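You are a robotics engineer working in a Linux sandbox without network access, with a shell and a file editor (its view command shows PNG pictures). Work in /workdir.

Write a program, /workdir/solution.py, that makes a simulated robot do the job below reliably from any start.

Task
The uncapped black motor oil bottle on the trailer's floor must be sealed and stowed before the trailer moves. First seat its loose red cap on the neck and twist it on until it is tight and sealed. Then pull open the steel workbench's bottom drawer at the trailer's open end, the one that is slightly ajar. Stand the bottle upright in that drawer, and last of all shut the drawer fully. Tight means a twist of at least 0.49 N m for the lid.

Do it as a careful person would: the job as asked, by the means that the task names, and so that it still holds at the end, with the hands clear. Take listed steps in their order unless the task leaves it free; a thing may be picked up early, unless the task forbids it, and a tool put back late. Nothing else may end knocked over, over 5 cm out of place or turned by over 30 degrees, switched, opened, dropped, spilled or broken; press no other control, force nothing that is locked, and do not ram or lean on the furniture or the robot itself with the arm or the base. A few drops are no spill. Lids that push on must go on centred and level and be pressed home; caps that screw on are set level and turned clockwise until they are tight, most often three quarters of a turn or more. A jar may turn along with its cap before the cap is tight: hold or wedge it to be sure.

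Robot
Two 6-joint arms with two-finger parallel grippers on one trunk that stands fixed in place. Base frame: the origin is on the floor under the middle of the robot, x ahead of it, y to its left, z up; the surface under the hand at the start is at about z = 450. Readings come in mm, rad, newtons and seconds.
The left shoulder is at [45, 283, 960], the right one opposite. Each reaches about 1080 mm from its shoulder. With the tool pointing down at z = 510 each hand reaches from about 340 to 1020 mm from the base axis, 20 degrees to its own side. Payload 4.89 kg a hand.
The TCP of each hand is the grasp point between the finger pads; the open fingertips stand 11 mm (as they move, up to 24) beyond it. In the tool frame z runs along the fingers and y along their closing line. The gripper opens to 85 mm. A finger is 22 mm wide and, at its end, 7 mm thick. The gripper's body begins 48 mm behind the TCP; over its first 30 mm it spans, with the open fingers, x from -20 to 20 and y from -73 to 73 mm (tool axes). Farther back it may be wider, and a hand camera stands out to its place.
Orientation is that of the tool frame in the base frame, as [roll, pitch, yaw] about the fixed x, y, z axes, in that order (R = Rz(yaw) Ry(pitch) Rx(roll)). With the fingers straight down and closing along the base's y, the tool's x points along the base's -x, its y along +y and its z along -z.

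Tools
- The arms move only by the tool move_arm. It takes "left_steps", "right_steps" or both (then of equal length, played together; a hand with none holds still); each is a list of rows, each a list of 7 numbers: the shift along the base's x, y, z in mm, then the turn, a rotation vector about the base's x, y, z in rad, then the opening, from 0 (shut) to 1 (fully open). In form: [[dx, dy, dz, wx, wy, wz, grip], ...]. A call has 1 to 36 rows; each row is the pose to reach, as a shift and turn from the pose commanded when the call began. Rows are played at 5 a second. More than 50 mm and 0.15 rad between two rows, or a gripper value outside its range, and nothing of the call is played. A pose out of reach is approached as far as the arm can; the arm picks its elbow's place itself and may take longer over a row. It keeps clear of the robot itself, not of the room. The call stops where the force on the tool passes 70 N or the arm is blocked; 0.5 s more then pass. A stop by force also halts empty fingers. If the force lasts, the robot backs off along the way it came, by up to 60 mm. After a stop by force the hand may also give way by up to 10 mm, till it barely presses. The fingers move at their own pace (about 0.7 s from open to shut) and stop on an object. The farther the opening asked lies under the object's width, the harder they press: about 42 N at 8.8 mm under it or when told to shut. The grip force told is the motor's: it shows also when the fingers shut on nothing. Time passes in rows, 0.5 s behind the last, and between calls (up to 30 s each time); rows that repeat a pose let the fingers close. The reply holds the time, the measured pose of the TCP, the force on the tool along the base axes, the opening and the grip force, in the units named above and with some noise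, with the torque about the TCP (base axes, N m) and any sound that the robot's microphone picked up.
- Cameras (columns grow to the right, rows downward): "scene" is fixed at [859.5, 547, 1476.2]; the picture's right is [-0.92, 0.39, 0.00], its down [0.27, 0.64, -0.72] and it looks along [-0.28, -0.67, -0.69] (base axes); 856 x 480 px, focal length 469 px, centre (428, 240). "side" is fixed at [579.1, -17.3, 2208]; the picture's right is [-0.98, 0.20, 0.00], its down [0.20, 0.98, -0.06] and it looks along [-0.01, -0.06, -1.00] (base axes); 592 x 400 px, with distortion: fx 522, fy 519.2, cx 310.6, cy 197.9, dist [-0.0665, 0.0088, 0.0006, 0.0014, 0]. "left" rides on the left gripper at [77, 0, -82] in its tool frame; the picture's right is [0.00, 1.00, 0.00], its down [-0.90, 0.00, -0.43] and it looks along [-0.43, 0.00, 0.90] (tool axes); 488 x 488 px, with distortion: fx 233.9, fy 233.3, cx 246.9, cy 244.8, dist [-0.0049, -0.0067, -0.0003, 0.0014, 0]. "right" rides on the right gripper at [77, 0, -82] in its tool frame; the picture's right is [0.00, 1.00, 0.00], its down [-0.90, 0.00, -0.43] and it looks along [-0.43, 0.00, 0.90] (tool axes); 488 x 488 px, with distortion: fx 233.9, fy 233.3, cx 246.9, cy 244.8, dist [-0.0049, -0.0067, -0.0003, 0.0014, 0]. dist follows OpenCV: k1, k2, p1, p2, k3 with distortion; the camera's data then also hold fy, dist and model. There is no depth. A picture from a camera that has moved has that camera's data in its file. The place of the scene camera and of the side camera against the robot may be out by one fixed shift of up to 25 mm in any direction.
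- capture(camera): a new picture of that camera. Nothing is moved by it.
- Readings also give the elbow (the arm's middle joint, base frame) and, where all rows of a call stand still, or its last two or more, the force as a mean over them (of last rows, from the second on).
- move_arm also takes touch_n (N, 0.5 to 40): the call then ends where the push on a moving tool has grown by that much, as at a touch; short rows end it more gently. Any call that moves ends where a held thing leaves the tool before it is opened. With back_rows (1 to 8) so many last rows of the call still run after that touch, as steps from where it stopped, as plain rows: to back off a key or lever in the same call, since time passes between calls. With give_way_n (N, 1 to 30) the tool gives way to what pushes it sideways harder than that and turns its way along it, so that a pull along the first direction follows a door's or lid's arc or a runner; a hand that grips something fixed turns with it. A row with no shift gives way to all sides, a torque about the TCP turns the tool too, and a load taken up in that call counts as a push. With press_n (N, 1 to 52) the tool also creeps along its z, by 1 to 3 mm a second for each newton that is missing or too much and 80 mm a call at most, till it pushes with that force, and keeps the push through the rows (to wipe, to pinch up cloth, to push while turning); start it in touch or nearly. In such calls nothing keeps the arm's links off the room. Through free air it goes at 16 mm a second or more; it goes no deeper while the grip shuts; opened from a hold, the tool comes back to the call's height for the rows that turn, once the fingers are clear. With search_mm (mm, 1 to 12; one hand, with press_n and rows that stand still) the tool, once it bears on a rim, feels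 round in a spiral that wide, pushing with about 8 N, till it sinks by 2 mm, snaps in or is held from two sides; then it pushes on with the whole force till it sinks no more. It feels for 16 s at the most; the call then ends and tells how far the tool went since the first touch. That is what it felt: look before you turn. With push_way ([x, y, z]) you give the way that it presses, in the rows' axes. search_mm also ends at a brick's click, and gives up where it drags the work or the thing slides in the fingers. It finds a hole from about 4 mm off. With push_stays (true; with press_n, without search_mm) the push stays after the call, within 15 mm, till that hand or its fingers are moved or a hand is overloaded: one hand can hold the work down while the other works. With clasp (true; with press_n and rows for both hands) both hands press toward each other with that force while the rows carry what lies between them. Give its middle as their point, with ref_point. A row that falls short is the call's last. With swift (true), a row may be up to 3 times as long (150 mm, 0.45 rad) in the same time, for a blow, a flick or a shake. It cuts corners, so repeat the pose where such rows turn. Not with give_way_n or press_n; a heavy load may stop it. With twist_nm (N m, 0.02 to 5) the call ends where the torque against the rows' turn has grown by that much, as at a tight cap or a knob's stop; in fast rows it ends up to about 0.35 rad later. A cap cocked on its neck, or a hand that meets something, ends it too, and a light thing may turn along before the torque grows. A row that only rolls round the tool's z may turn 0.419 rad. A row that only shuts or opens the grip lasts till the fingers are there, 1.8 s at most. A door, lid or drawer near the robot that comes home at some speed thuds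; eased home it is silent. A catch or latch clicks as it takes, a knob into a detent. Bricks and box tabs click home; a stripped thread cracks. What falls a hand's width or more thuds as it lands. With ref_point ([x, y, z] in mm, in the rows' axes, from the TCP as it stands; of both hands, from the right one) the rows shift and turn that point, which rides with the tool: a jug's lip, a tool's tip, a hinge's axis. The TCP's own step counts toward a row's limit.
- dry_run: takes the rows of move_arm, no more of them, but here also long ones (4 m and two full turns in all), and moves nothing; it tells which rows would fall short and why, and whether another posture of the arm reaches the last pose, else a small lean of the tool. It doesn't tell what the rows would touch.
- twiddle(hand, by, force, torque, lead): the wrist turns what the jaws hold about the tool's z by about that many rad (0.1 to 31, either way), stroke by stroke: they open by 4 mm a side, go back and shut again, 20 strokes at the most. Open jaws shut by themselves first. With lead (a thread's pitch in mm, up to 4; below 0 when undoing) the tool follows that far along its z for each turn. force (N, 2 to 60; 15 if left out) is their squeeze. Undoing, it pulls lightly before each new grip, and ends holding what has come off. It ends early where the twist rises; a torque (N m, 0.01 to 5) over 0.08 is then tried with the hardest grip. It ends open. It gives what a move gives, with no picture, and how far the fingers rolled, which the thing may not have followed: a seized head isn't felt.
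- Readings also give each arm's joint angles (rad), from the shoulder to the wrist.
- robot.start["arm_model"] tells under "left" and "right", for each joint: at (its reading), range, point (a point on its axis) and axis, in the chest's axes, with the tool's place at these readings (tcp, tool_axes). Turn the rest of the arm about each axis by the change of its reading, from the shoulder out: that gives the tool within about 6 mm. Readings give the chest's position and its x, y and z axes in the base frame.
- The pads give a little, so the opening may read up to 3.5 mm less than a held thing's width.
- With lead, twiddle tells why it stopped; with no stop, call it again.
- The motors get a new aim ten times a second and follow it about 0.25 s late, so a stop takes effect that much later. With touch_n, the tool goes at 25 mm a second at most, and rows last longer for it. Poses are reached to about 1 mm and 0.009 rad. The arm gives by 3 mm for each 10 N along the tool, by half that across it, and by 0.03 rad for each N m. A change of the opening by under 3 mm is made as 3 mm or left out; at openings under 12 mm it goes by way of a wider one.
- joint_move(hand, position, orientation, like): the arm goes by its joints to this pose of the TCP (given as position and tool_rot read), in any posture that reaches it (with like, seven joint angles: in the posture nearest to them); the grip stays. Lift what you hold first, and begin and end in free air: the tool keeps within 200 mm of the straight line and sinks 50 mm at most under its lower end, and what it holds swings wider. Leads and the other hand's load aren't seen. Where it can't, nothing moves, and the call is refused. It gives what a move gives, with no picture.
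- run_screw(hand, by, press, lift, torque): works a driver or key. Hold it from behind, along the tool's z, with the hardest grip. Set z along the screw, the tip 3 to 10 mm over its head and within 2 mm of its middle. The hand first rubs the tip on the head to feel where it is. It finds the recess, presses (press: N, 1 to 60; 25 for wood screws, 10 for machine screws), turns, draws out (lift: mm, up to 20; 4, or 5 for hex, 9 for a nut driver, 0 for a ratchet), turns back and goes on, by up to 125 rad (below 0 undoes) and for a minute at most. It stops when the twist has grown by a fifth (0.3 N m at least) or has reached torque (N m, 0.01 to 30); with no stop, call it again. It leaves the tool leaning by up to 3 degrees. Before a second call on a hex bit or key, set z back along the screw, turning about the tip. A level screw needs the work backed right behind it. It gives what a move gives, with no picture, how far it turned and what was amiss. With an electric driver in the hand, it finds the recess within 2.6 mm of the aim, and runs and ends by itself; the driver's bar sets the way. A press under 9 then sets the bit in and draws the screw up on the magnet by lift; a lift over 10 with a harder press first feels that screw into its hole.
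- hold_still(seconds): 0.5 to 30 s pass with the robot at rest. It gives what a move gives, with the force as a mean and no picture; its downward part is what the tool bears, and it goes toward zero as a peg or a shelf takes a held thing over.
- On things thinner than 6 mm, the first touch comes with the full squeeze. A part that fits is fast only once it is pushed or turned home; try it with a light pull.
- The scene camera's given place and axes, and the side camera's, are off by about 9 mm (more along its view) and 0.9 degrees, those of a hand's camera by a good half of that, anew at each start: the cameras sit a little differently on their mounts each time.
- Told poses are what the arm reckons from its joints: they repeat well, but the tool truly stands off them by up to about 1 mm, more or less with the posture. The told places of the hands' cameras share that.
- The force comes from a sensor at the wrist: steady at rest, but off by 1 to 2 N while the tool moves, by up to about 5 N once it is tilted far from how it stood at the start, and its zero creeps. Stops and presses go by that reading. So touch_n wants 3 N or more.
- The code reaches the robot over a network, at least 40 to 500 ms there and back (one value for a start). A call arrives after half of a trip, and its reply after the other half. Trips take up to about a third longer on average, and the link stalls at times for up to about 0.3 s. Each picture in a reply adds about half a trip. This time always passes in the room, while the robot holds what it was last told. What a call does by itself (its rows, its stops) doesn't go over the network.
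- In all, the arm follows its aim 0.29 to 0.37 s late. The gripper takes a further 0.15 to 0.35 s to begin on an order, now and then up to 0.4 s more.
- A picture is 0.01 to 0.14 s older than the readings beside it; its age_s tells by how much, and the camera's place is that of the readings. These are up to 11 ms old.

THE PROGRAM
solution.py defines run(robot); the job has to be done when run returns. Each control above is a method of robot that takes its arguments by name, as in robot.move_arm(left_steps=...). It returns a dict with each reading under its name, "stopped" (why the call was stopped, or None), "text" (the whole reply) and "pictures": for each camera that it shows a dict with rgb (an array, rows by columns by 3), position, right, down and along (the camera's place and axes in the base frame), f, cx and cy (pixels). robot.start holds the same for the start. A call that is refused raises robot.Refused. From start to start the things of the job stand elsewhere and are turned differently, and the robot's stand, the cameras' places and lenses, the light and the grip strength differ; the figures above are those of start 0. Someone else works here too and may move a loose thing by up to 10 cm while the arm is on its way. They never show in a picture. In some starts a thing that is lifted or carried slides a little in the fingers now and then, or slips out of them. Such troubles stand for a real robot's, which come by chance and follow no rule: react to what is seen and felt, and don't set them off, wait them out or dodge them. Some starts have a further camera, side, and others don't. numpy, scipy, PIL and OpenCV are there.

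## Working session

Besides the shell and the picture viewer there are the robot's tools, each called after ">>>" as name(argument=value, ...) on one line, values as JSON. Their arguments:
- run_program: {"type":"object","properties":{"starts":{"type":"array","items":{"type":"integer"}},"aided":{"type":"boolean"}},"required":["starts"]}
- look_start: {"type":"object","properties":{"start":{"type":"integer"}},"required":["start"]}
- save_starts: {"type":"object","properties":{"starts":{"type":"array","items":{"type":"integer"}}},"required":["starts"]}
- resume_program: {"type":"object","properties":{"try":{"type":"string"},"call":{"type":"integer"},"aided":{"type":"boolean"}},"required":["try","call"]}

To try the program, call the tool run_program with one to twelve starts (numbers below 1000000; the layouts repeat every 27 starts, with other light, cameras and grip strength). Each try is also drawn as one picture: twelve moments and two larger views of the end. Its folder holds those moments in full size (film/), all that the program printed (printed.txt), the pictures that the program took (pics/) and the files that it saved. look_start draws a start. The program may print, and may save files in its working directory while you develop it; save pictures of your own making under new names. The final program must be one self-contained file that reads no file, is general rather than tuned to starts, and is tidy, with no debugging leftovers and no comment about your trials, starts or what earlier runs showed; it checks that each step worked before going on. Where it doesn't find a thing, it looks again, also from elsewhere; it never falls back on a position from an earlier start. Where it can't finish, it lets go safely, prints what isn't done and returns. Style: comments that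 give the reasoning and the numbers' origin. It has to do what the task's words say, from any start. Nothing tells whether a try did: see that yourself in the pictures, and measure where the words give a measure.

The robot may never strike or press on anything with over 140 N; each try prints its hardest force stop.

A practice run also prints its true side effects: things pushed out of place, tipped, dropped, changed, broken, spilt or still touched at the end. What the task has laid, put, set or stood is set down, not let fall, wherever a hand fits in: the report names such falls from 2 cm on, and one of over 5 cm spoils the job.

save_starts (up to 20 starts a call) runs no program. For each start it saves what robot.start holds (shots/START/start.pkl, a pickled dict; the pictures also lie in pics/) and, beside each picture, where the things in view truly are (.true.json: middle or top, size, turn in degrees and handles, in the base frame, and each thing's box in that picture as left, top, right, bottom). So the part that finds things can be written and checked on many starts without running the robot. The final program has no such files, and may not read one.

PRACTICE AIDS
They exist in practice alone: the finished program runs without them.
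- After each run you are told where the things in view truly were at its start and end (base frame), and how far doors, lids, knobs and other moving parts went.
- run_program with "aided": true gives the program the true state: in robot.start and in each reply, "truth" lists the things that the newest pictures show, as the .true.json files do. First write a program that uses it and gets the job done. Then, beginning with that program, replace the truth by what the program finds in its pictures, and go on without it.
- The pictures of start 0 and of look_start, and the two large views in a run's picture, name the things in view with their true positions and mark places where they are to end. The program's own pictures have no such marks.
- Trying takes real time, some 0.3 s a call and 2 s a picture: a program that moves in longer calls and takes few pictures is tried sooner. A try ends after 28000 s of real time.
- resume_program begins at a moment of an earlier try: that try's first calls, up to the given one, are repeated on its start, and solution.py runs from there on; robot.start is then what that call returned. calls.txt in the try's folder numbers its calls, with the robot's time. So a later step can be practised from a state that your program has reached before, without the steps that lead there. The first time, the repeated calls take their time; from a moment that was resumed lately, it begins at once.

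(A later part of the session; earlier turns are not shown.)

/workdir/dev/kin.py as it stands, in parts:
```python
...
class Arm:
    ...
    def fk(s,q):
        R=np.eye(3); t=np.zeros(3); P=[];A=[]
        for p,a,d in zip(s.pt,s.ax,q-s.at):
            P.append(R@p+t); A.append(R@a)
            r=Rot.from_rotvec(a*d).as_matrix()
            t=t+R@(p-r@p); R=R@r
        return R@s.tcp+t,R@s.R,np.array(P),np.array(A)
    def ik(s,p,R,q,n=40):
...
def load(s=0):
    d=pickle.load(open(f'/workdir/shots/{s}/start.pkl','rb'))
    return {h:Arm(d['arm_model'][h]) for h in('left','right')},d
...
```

View /tmp/m.png

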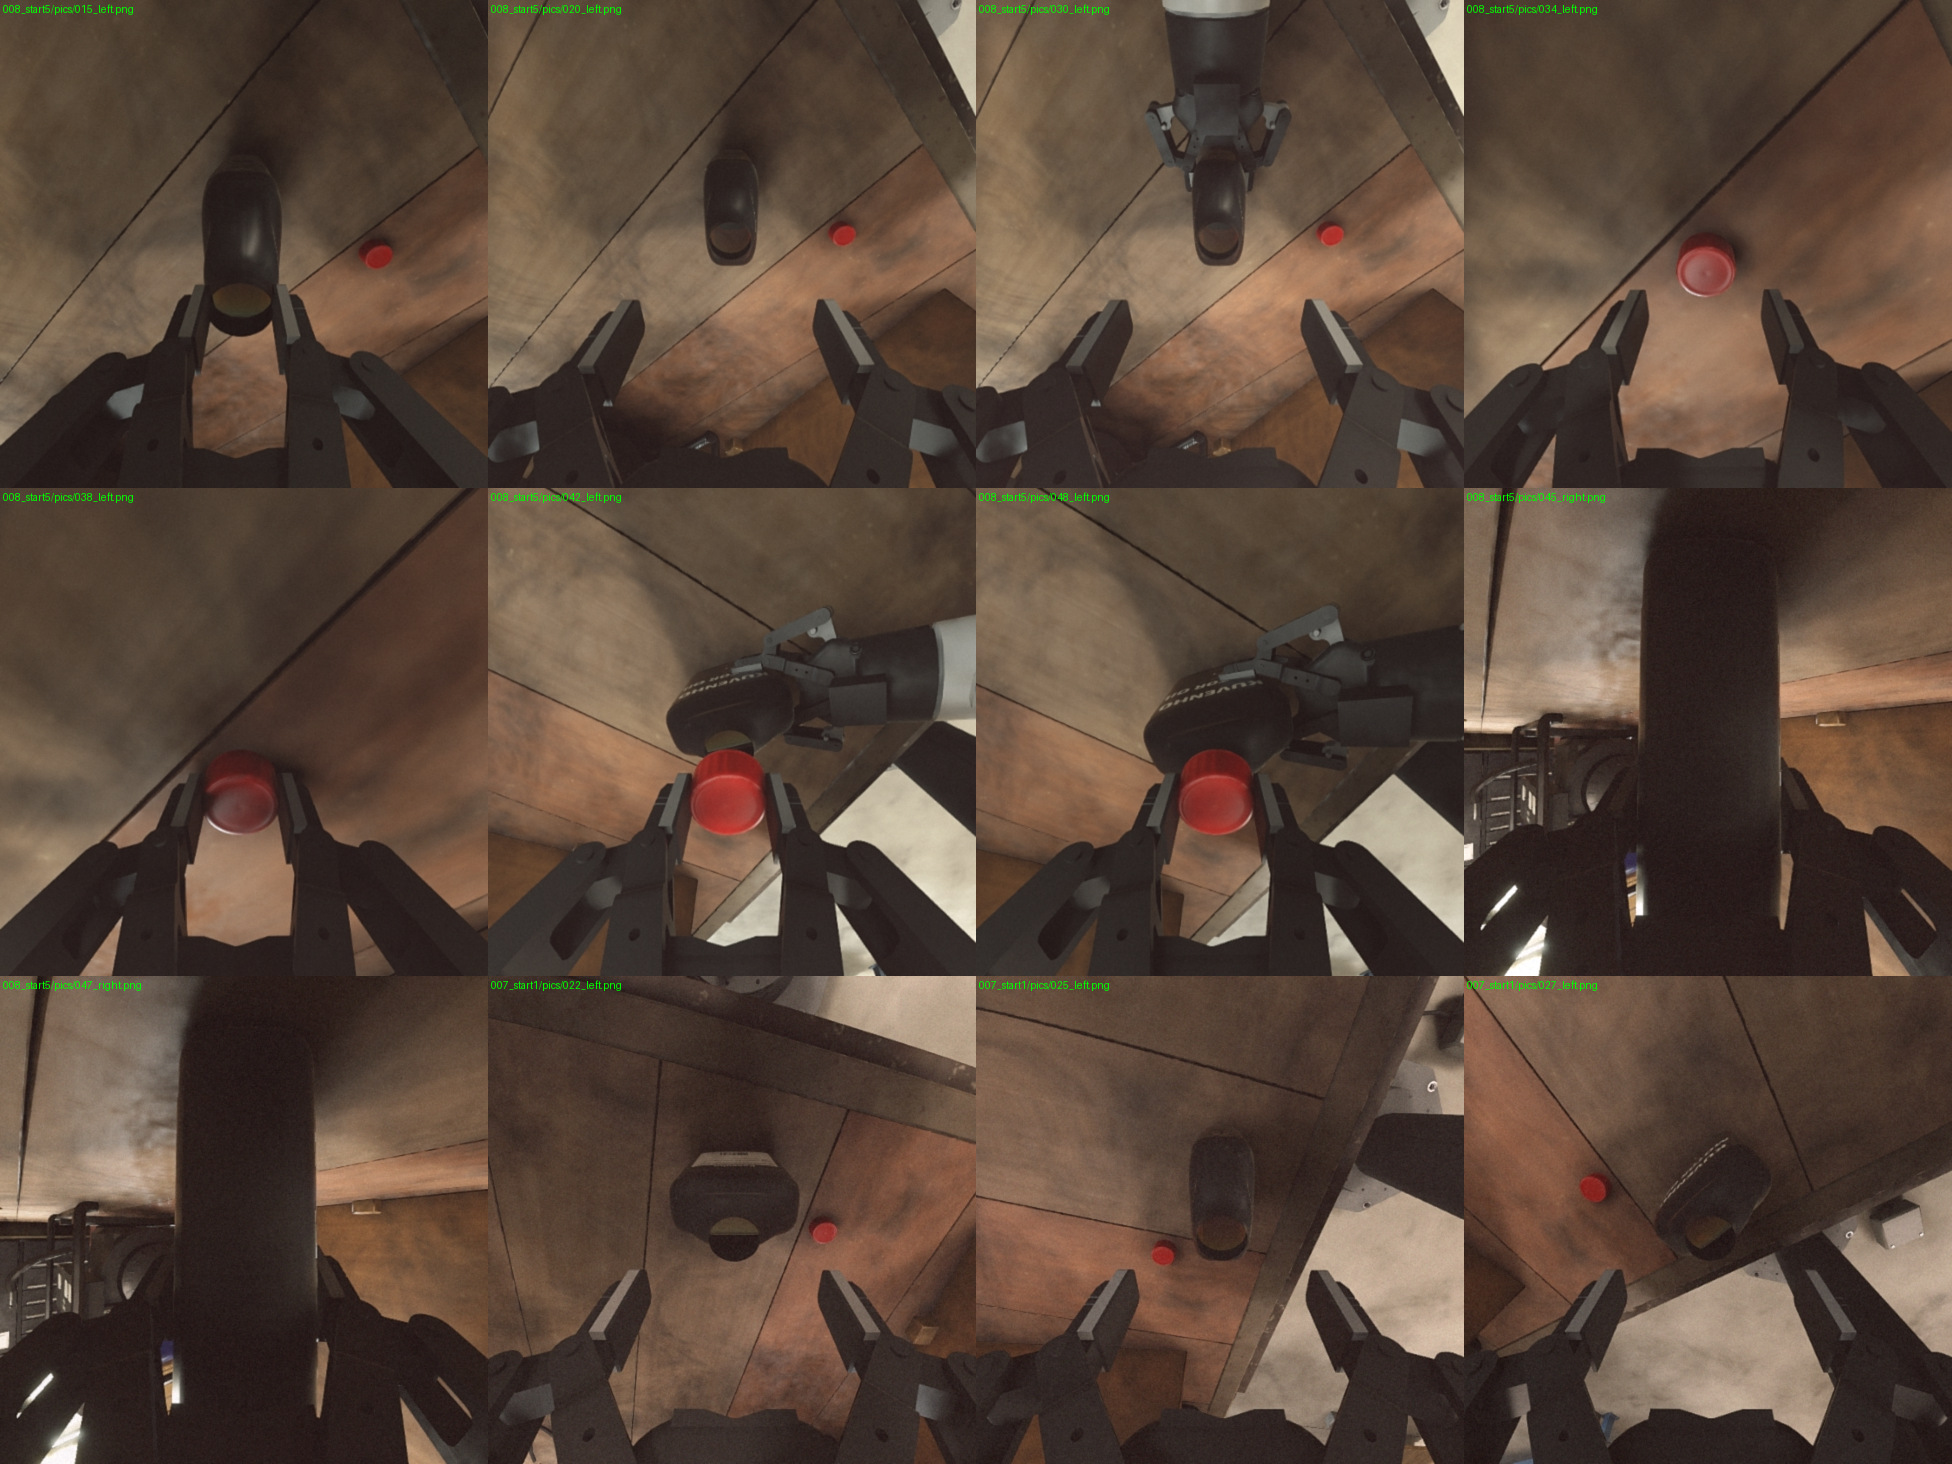

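```bash
cd /workdir/dev; cat > /tmp/k.py <<'E'
import sys; sys.path.insert(0,'/workdir/dev')
from kin import *
np.set_printoptions(precision=2,suppress=True,linewidth=200)
A,d=load(0)
def att(yaw,lean=0,toward=0):
    t=np.radians(toward); return np.radians([lean*np.sin(t),-lean*np.cos(t),yaw])
def rot(a): return (Rot.from_rotvec([a[0],a[1],0])*Rot.from_rotvec([0,0,a[2]])).as_matrix()@np.diag([-1.,1,-1])
def path(arm,pts):
    q=arm.at.copy(); p=arm.fk(q)[0]; a=np.zeros(3)
    for P,B in pts:
        P=np.array(P,float); worst=0
        for u in np.linspace(0,1,21)[1:]:
            q,e=arm.ik(p+u*(P-p),rot(a+u*(B-a)),q); worst=max(worst,e)
        p,a=P,B
        print('  ',P,np.degrees(B),q,round(worst,1),arm.fk(q)[2][2:].round(0).tolist())
if __name__=='__main__':
  L=A['left']
  for yaw,tw in ((130,-50),(110,-70),(-50,-50),(-30,-30)):
    for tgt in ((555,-290),(680,-290),(555,-210),(800,-260)):
        B=att(yaw,25,tw); print(yaw,tw,tgt)
        path(L,[((580,60,672),B),((*tgt,1110),B),((*tgt,832),B)])
  for P in ((335,-195,1115),(280,-230,1100),(250,-300,1100),(280,-230,900),(200,-450,1100),(100,-560,1100)):
    path(A['right'],[(P,att(0))])
  for s in ((580,60),(540,20),(700,20),(720,160),(560,160),(520,220)):
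    g=np.array([s[0]-21,s[1]-21,545]); print(s)
    path(A['right'],[((400,-150,900),att(0)),(g+[-71,-71,200],att(45,30,45)),(g-[57,57,0],att(45,62,45)),(g,att(45,62,45))])
E
python3 /tmp/k.py
```

```text
130 -50 (555, -290)
   [580.  60. 672.] [-19.15 -16.07 130.  ] [0.3  0.87 2.01 3.26 1.34 2.61] 0.0 [[368.0, 317.0, 1234.0], [463.0, 287.0, 855.0], [425.0, 166.0, 855.0], [541.0, 106.0, 801.0]]
   [ 555. -290. 1110.] [-19.15 -16.07 130.  ] [0.8  0.69 0.89 2.01 1.54 3.07] 0.0 [[243.0, 223.0, 1289.0], [517.0, -58.0, 1287.0], [426.0, -147.0, 1287.0], [516.0, -244.0, 1239.0]]
   [ 555. -290.  832.] [-19.15 -16.07 130.  ] [0.8  0.9  1.25 2.59 1.54 3.07] 0.2 [[288.0, 177.0, 1224.0], [517.0, -58.0, 1009.0], [426.0, -147.0, 1009.0], [516.0, -244.0, 961.0]]
130 -50 (680, -290)
   [580.  60. 672.] [-19.15 -16.07 130.  ] [0.3  0.87 2.01 3.26 1.34 2.61] 0.0 [[368.0, 317.0, 1234.0], [463.0, 287.0, 855.0], [425.0, 166.0, 855.0], [541.0, 106.0, 801.0]]
   [ 680. -290. 1110.] [-19.15 -16.07 130.  ] [0.69 1.01 0.3  1.74 1.49 2.98] 0.1 [[333.0, 185.0, 1186.0], [625.0, -56.0, 1288.0], [544.0, -154.0, 1288.0], [641.0, -244.0, 1239.0]]
   [ 680. -290.  832.] [-19.15 -16.07 130.  ] [0.69 1.09 0.87 2.39 1.49 2.98] 0.2 [[345.0, 175.0, 1158.0], [625.0, -56.0, 1010.0], [544.0, -154.0, 1010.0], [641.0, -244.0, 961.0]]
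130 -50 (555, -210)
   [580.  60. 672.] [-19.15 -16.07 130.  ] [0.3  0.87 2.01 3.26 1.34 2.61] 0.0 [[368.0, 317.0, 1234.0], [463.0, 287.0, 855.0], [425.0, 166.0, 855.0], [541.0, 106.0, 801.0]]
   [ 555. -210. 1110.] [-19.15 -16.07 130.  ] [0.72 0.51 1.18 2.12 1.5  3.  ] 0.0 [[210.0, 280.0, 1332.0], [504.0, 24.0, 1288.0], [421.0, -72.0, 1288.0], [516.0, -164.0, 1239.0]]
   [ 555. -210.  832.] [-19.15 -16.07 130.  ] [0.72 0.77 1.5  2.71 1.5  3.  ] 0.2 [[279.0, 220.0, 1264.0], [504.0, 24.0, 1010.0], [421.0, -72.0, 1010.0], [516.0, -164.0, 961.0]]
130 -50 (800, -260)
   [580.  60. 672.] [-19.15 -16.07 130.  ] [0.3  0.87 2.01 3.26 1.34 2.61] 0.0 [[368.0, 317.0, 1234.0], [463.0, 287.0, 855.0], [425.0, 166.0, 855.0], [541.0, 106.0, 801.0]]
   [ 800. -260. 1110.] [-19.15 -16.07 130.  ] [0.58 1.12 0.13 1.67 1.45 2.87] 51.6 [[376.0, 205.0, 1145.0], [688.0, 1.0, 1268.0], [618.0, -105.0, 1268.0], [722.0, -188.0, 1219.0]]
   [ 800. -260.  832.] [-19.15 -16.07 130.  ] [0.58 1.33 0.36 2.12 1.45 2.87] 46.6 [[402.0, 188.0, 1059.0], [727.0, -25.0, 1011.0], [658.0, -132.0, 1011.0], [761.0, -214.0, 961.0]]
110 -70 (555, -290)
   [580.  60. 672.] [-23.49  -8.55 110.  ] [0.25 0.85 1.98 3.09 1.21 2.22] 0.0 [[368.0, 333.0, 1239.0], [483.0, 303.0, 866.0], [451.0, 180.0, 866.0], [560.0, 116.0, 801.0]]
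   [ 555. -290. 1110.] [-23.49  -8.55 110.  ] [0.75 0.69 0.87 1.96 1.38 2.71] 0.0 [[253.0, 230.0, 1287.0], [539.0, -38.0, 1291.0], [453.0, -131.0, 1291.0], [535.0, -234.0, 1239.0]]
   [ 555. -290.  832.] [-23.49  -8.55 110.  ] [0.75 0.9  1.24 2.53 1.38 2.71] 0.2 [[298.0, 188.0, 1224.0], [539.0, -38.0, 1013.0], [453.0, -131.0, 1013.0], [534.0, -234.0, 961.0]]
110 -70 (680, -290)
   [580.  60. 672.] [-23.49  -8.55 110.  ] [0.25 0.85 1.98 3.09 1.21 2.22] 0.0 [[368.0, 333.0, 1239.0], [483.0, 303.0, 866.0], [451.0, 180.0, 866.0], [560.0, 116.0, 801.0]]
   [ 680. -290. 1110.] [-23.49  -8.55 110.  ] [0.65 1.08 0.14 1.6  1.34 2.61] 0.1 [[355.0, 187.0, 1159.0], [648.0, -36.0, 1293.0], [571.0, -137.0, 1293.0], [659.0, -234.0, 1239.0]]
   [ 680. -290.  832.] [-23.49  -8.55 110.  ] [0.65 1.1  0.84 2.31 1.34 2.61] 0.2 [[356.0, 186.0, 1155.0], [648.0, -36.0, 1015.0], [571.0, -137.0, 1015.0], [659.0, -234.0, 961.0]]
110 -70 (555, -210)
   [580.  60. 672.] [-23.49  -8.55 110.  ] [0.25 0.85 1.98 3.09 1.21 2.22] 0.0 [[368.0, 333.0, 1239.0], [483.0, 303.0, 866.0], [451.0, 180.0, 866.0], [560.0, 116.0, 801.0]]
   [ 555. -210. 1110.] [-23.49  -8.55 110.  ] [0.67 0.51 1.15 2.04 1.35 2.63] 0.0 [[219.0, 285.0, 1330.0], [526.0, 43.0, 1292.0], [447.0, -56.0, 1292.0], [535.0, -154.0, 1239.0]]
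   [ 555. -210.  832.] [-23.49  -8.55 110.  ] [0.67 0.77 1.49 2.64 1.35 2.63] 0.2 [[289.0, 231.0, 1264.0], [526.0, 43.0, 1015.0], [447.0, -56.0, 1014.0], [534.0, -154.0, 961.0]]
110 -70 (800, -260)
   [580.  60. 672.] [-23.49  -8.55 110.  ] [0.25 0.85 1.98 3.09 1.21 2.22] 0.0 [[368.0, 333.0, 1239.0], [483.0, 303.0, 866.0], [451.0, 180.0, 866.0], [560.0, 116.0, 801.0]]
   [ 800. -260. 1110.] [-23.49  -8.55 110.  ] [ 0.54  1.28 -0.21  1.43  1.3   2.51] 60.0 [[405.0, 203.0, 1081.0], [699.0, 25.0, 1269.0], [634.0, -83.0, 1269.0], [729.0, -172.0, 1214.0]]
   [ 800. -260.  832.] [-23.49  -8.55 110.  ] [0.54 1.41 0.18 1.95 1.3  2.51] 55.0 [[415.0, 197.0, 1027.0], [750.0, -7.0, 1017.0], [685.0, -115.0, 1017.0], [779.0, -204.0, 961.0]]
-50 -50 (555, -290)
   [580.  60. 672.] [-19.15 -16.07 -50.  ] [ 0.3   0.87  2.01  3.26  1.34 -0.53] 0.0 [[368.0, 317.0, 1234.0], [463.0, 287.0, 855.0], [425.0, 166.0, 855.0], [541.0, 106.0, 801.0]]
   [ 555. -290. 1110.] [-19.15 -16.07 -50.  ] [ 0.8   0.69  0.89  2.01  1.54 -0.07] 0.0 [[243.0, 223.0, 1289.0], [517.0, -58.0, 1287.0], [426.0, -147.0, 1287.0], [516.0, -244.0, 1239.0]]
   [ 555. -290.  832.] [-19.15 -16.07 -50.  ] [ 0.8   0.9   1.25  2.59  1.54 -0.07] 0.2 [[288.0, 177.0, 1224.0], [517.0, -58.0, 1009.0], [426.0, -147.0, 1009.0], [516.0, -244.0, 961.0]]
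-50 -50 (680, -290)
   [580.  60. 672.] [-19.15 -16.07 -50.  ] [ 0.3   0.87  2.01  3.26  1.34 -0.53] 0.0 [[368.0, 317.0, 1234.0], [463.0, 287.0, 855.0], [425.0, 166.0, 855.0], [541.0, 106.0, 801.0]]
   [ 680. -290. 1110.] [-19.15 -16.07 -50.  ] [ 0.69  1.01  0.3   1.74  1.49 -0.17] 0.1 [[333.0, 185.0, 1186.0], [625.0, -56.0, 1288.0], [544.0, -154.0, 1288.0], [641.0, -244.0, 1239.0]]
   [ 680. -290.  832.] [-19.15 -16.07 -50.  ] [ 0.69  1.09  0.87  2.39  1.49 -0.17] 0.2 [[345.0, 175.0, 1158.0], [625.0, -56.0, 1010.0], [544.0, -154.0, 1010.0], [641.0, -244.0, 961.0]]
-50 -50 (555, -210)
   [580.  60. 672.] [-19.15 -16.07 -50.  ] [ 0.3   0.87  2.01  3.26  1.34 -0.53] 0.0 [[368.0, 317.0, 1234.0], [463.0, 287.0, 855.0], [425.0, 166.0, 855.0], [541.0, 106.0, 801.0]]
   [ 555. -210. 1110.] [-19.15 -16.07 -50.  ] [ 0.72  0.51  1.18  2.12  1.51 -0.14] 0.0 [[210.0, 280.0, 1332.0], [504.0, 24.0, 1288.0], [421.0, -72.0, 1288.0], [516.0, -164.0, 1239.0]]
   [ 555. -210.  832.] [-19.15 -16.07 -50.  ] [ 0.72  0.77  1.5   2.71  1.51 -0.14] 0.2 [[279.0, 220.0, 1264.0], [504.0, 24.0, 1010.0], [421.0, -72.0, 1010.0], [516.0, -164.0, 961.0]]
-50 -50 (800, -260)
   [580.  60. 672.] [-19.15 -16.07 -50.  ] [ 0.3   0.87  2.01  3.26  1.34 -0.53] 0.0 [[368.0, 317.0, 1234.0], [463.0, 287.0, 855.0], [425.0, 166.0, 855.0], [541.0, 106.0, 801.0]]
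   [ 800. -260. 1110.] [-19.15 -16.07 -50.  ] [ 0.58  1.12  0.13  1.68  1.45 -0.27] 51.5 [[376.0, 205.0, 1145.0], [688.0, 1.0, 1268.0], [618.0, -105.0, 1268.0], [722.0, -188.0, 1219.0]]
   [ 800. -260.  832.] [-19.15 -16.07 -50.  ] [ 0.58  1.68 -0.36  1.74  1.45 -0.27] 46.5 [[410.0, 183.0, 913.0], [727.0, -25.0, 1011.0], [658.0, -132.0, 1011.0], [761.0, -214.0, 961.0]]
-30 -30 (555, -290)
   [580.  60. 672.] [-12.5  -21.65 -30.  ] [ 0.37  0.88  2.02  3.33  1.5  -0.14] 0.0 [[364.0, 296.0, 1230.0], [452.0, 262.0, 850.0], [407.0, 144.0, 850.0], [528.0, 90.0, 801.0]]
   [ 555. -290. 1110.] [-12.5  -21.65 -30.  ] [0.84 0.72 0.83 1.97 1.7  0.29] 0.0 [[240.0, 207.0, 1281.0], [501.0, -86.0, 1289.0], [406.0, -171.0, 1289.0], [503.0, -260.0, 1239.0]]
   [ 555. -290.  832.] [-12.5  -21.65 -30.  ] [0.84 0.92 1.21 2.54 1.7  0.29] 0.2 [[279.0, 163.0, 1218.0], [500.0, -86.0, 1011.0], [406.0, -170.0, 1011.0], [503.0, -260.0, 961.0]]
-30 -30 (680, -290)
   [580.  60. 672.] [-12.5  -21.65 -30.  ] [ 0.37  0.88  2.02  3.33  1.5  -0.14] 0.0 [[364.0, 296.0, 1230.0], [452.0, 262.0, 850.0], [407.0, 144.0, 850.0], [528.0, 90.0, 801.0]]
   [ 680. -290. 1110.] [-12.5  -21.65 -30.  ] [0.73 1.07 0.18 1.68 1.66 0.19] 0.1 [[332.0, 165.0, 1165.0], [609.0, -84.0, 1288.0], [524.0, -178.0, 1288.0], [628.0, -260.0, 1239.0]]
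   [ 680. -290.  832.] [-12.5  -21.65 -30.  ] [0.73 1.1  0.84 2.37 1.66 0.19] 0.2 [[337.0, 161.0, 1152.0], [609.0, -84.0, 1010.0], [524.0, -178.0, 1010.0], [628.0, -260.0, 961.0]]
-30 -30 (555, -210)
   [580.  60. 672.] [-12.5  -21.65 -30.  ] [ 0.37  0.88  2.02  3.33  1.5  -0.14] 0.0 [[364.0, 296.0, 1230.0], [452.0, 262.0, 850.0], [407.0, 144.0, 850.0], [528.0, 90.0, 801.0]]
   [ 555. -210. 1110.] [-12.5  -21.65 -30.  ] [0.77 0.53 1.15 2.1  1.67 0.22] 0.0 [[209.0, 267.0, 1328.0], [489.0, -4.0, 1288.0], [401.0, -96.0, 1288.0], [503.0, -180.0, 1239.0]]
   [ 555. -210.  832.] [-12.5  -21.65 -30.  ] [0.77 0.79 1.47 2.69 1.67 0.22] 0.2 [[272.0, 206.0, 1260.0], [489.0, -4.0, 1010.0], [401.0, -95.0, 1010.0], [503.0, -180.0, 961.0]]
-30 -30 (800, -260)
   [580.  60. 672.] [-12.5  -21.65 -30.  ] [ 0.37  0.88  2.02  3.33  1.5  -0.14] 0.0 [[364.0, 296.0, 1230.0], [452.0, 262.0, 850.0], [407.0, 144.0, 850.0], [528.0, 90.0, 801.0]]
   [ 800. -260. 1110.] [-12.5  -21.65 -30.  ] [0.62 1.16 0.05 1.65 1.61 0.09] 55.7 [[374.0, 188.0, 1128.0], [673.0, -25.0, 1267.0], [599.0, -128.0, 1267.0], [710.0, -202.0, 1219.0]]
   [ 800. -260.  832.] [-12.5  -21.65 -30.  ] [ 0.62  1.67 -0.33  1.77  1.61  0.09] 50.8 [[400.0, 169.0, 919.0], [711.0, -53.0, 1009.0], [637.0, -156.0, 1009.0], [748.0, -230.0, 961.0]]
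   [ 335. -195. 1115.] [0. 0. 0.] [ 0.3  -0.39  1.95  1.56  1.57  0.3 ] 0.1 [[-98.0, -461.0, 1353.0], [277.0, -346.0, 1357.0], [239.0, -225.0, 1357.0], [335.0, -195.0, 1257.0]]
   [ 280. -230. 1100.] [0. 0. 0.] [ 0.23 -0.58  2.08  1.5   1.57  0.23] 0.1 [[-168.0, -467.0, 1315.0], [212.0, -377.0, 1342.0], [183.0, -253.0, 1342.0], [280.0, -230.0, 1242.0]]
   [ 250. -300. 1100.] [0. 0. 0.] [-0.08 -0.79  2.15  1.36  1.57 -0.08] 0.2 [[-241.0, -390.0, 1258.0], [141.0, -419.0, 1342.0], [150.0, -293.0, 1342.0], [250.0, -300.0, 1242.0]]
   [ 280. -230.  900.] [0. 0. 0.] [ 0.23 -0.43  2.55  2.12  1.57  0.23] 0.0 [[-113.0, -454.0, 1347.0], [212.0, -377.0, 1142.0], [183.0, -253.0, 1142.0], [280.0, -230.0, 1042.0]]
   [ 200. -450. 1100.] [0. 0. 0.] [-1.42 -1.13  2.16  1.03  1.57 -1.42] 0.0 [[9.0, -38.0, 1140.0], [59.0, -370.0, 1342.0], [185.0, -351.0, 1342.0], [200.0, -450.0, 1242.0]]
   [ 100. -560. 1100.] [0. 0. 0.] [-2.46 -1.12  2.16  1.05  1.57 -2.46] 11.5 [[361.0, -184.0, 1146.0], [98.0, -398.0, 1342.0], [178.0, -497.0, 1342.0], [100.0, -560.0, 1242.0]]
(580, 60)
   [ 400. -150.  900.] [0. 0. 0.] [0.36 0.01 2.23 2.24 1.57 0.36] 0.1 [[62.0, -412.0, 1385.0], [351.0, -304.0, 1142.0], [306.0, -185.0, 1142.0], [400.0, -150.0, 1042.0]]
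   [488. -32. 745.] [ 21.21 -21.21  45.  ] [ 0.43  0.68  2.25  3.43  1.39 -0.31] 0.0 [[300.0, -303.0, 1291.0], [375.0, -270.0, 907.0], [322.0, -154.0, 907.0], [438.0, -82.0, 868.0]]
   [502. -18. 545.] [ 43.84 -43.84  45.  ] [ 0.36  1.6   1.84  4.48  1.19 -0.21] 0.0 [[456.0, -266.0, 947.0], [348.0, -306.0, 572.0], [304.0, -187.0, 572.0], [413.0, -107.0, 612.0]]
   [559.  39. 545.] [ 43.84 -43.84  45.  ] [ 0.43  1.56  1.65  4.27  1.26 -0.17] 0.0 [[443.0, -236.0, 963.0], [416.0, -248.0, 572.0], [363.0, -133.0, 572.0], [470.0, -50.0, 612.0]]
(540, 20)
   [ 400. -150.  900.] [0. 0. 0.] [0.36 0.01 2.23 2.24 1.57 0.36] 0.1 [[62.0, -412.0, 1385.0], [351.0, -304.0, 1142.0], [306.0, -185.0, 1142.0], [400.0, -150.0, 1042.0]]
   [448. -72. 745.] [ 21.21 -21.21  45.  ] [ 0.37  0.65  2.41  3.55  1.37 -0.36] 0.0 [[297.0, -320.0, 1299.0], [327.0, -308.0, 908.0], [280.0, -190.0, 908.0], [398.0, -122.0, 868.0]]
   [462. -58. 545.] [ 43.84 -43.84  45.  ] [ 0.28  1.66  1.95  4.63  1.13 -0.26] 0.0 [[465.0, -297.0, 923.0], [296.0, -345.0, 573.0], [261.0, -223.0, 573.0], [373.0, -147.0, 612.0]]
   [519.  -1. 545.] [ 43.84 -43.84  45.  ] [ 0.38  1.59  1.79  4.42  1.22 -0.2 ] 0.0 [[452.0, -255.0, 954.0], [369.0, -289.0, 572.0], [322.0, -171.0, 572.0], [430.0, -90.0, 612.0]]
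(700, 20)
   [ 400. -150.  900.] [0. 0. 0.] [0.36 0.01 2.23 2.24 1.57 0.36] 0.1 [[62.0, -412.0, 1385.0], [351.0, -304.0, 1142.0], [306.0, -185.0, 1142.0], [400.0, -150.0, 1042.0]]
   [608. -72. 745.] [ 21.21 -21.21  45.  ] [ 0.26  0.73  2.04  3.24  1.32 -0.46] 0.0 [[333.0, -340.0, 1276.0], [469.0, -303.0, 910.0], [436.0, -181.0, 910.0], [558.0, -122.0, 868.0]]
   [622. -58. 545.] [ 43.84 -43.84  45.  ] [ 0.18  1.56  1.68  4.23  1.04 -0.31] 0.0 [[477.0, -337.0, 965.0], [440.0, -344.0, 575.0], [418.0, -219.0, 575.0], [533.0, -147.0, 612.0]]
   [679.  -1. 545.] [ 43.84 -43.84  45.  ] [ 0.27  1.56  1.46  4.05  1.12 -0.26] 0.0 [[468.0, -300.0, 963.0], [511.0, -288.0, 573.0], [478.0, -166.0, 573.0], [590.0, -90.0, 612.0]]
(720, 160)
   [ 400. -150.  900.] [0. 0. 0.] [0.36 0.01 2.23 2.24 1.57 0.36] 0.1 [[62.0, -412.0, 1385.0], [351.0, -304.0, 1142.0], [306.0, -185.0, 1142.0], [400.0, -150.0, 1042.0]]
   [628.  68. 745.] [ 21.21 -21.21  45.  ] [ 0.48  0.85  1.73  3.09  1.42 -0.27] 0.0 [[341.0, -266.0, 1240.0], [524.0, -171.0, 906.0], [465.0, -58.0, 906.0], [578.0, 18.0, 868.0]]
   [642.  82. 545.] [ 43.84 -43.84  45.  ] [ 0.44  1.58  1.4   4.03  1.27 -0.17] 0.0 [[442.0, -233.0, 958.0], [501.0, -205.0, 572.0], [446.0, -90.0, 572.0], [553.0, -7.0, 612.0]]
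   [699. 139. 545.] [ 43.84 -43.84  45.  ] [ 0.48  1.63  1.12  3.81  1.31 -0.14] 0.0 [[432.0, -216.0, 934.0], [564.0, -147.0, 571.0], [505.0, -35.0, 571.0], [610.0, 50.0, 612.0]]
(560, 160)
   [ 400. -150.  900.] [0. 0. 0.] [0.36 0.01 2.23 2.24 1.57 0.36] 0.1 [[62.0, -412.0, 1385.0], [351.0, -304.0, 1142.0], [306.0, -185.0, 1142.0], [400.0, -150.0, 1042.0]]
   [468.  68. 745.] [ 21.21 -21.21  45.  ] [ 0.63  0.73  2.08  3.33  1.49 -0.13] 0.0 [[285.0, -246.0, 1276.0], [388.0, -171.0, 905.0], [312.0, -69.0, 905.0], [418.0, 18.0, 868.0]]
   [482.  82. 545.] [ 43.84 -43.84  45.  ] [ 0.61  1.57  1.7   4.34  1.41 -0.08] 0.0 [[405.0, -172.0, 960.0], [364.0, -201.0, 571.0], [292.0, -96.0, 571.0], [393.0, -7.0, 612.0]]
   [539. 139. 545.] [ 43.84 -43.84  45.  ] [ 0.63  1.57  1.49  4.13  1.44 -0.07] 0.0 [[398.0, -162.0, 961.0], [425.0, -142.0, 571.0], [350.0, -40.0, 571.0], [450.0, 50.0, 612.0]]
(520, 220)
   [ 400. -150.  900.] [0. 0. 0.] [0.36 0.01 2.23 2.24 1.57 0.36] 0.1 [[62.0, -412.0, 1385.0], [351.0, -304.0, 1142.0], [306.0, -185.0, 1142.0], [400.0, -150.0, 1042.0]]
   [428. 128. 745.] [ 21.21 -21.21  45.  ] [ 0.77  0.76  2.    3.28  1.56 -0.01] 0.0 [[265.0, -211.0, 1268.0], [369.0, -109.0, 905.0], [280.0, -18.0, 905.0], [378.0, 78.0, 868.0]]
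   [442. 142. 545.] [ 43.84 -43.84  45.  ] [ 0.77  1.57  1.63  4.27  1.56 -0.01] 0.0 [[360.0, -119.0, 962.0], [346.0, -133.0, 570.0], [257.0, -42.0, 570.0], [353.0, 53.0, 612.0]]
   [499. 199. 545.] [ 43.84 -43.84  45.  ] [ 0.77  1.58  1.41  4.07  1.56 -0.01] 0.0 [[359.0, -118.0, 958.0], [403.0, -76.0, 570.0], [314.0, 15.0, 570.0], [410.0, 110.0, 612.0]]
```

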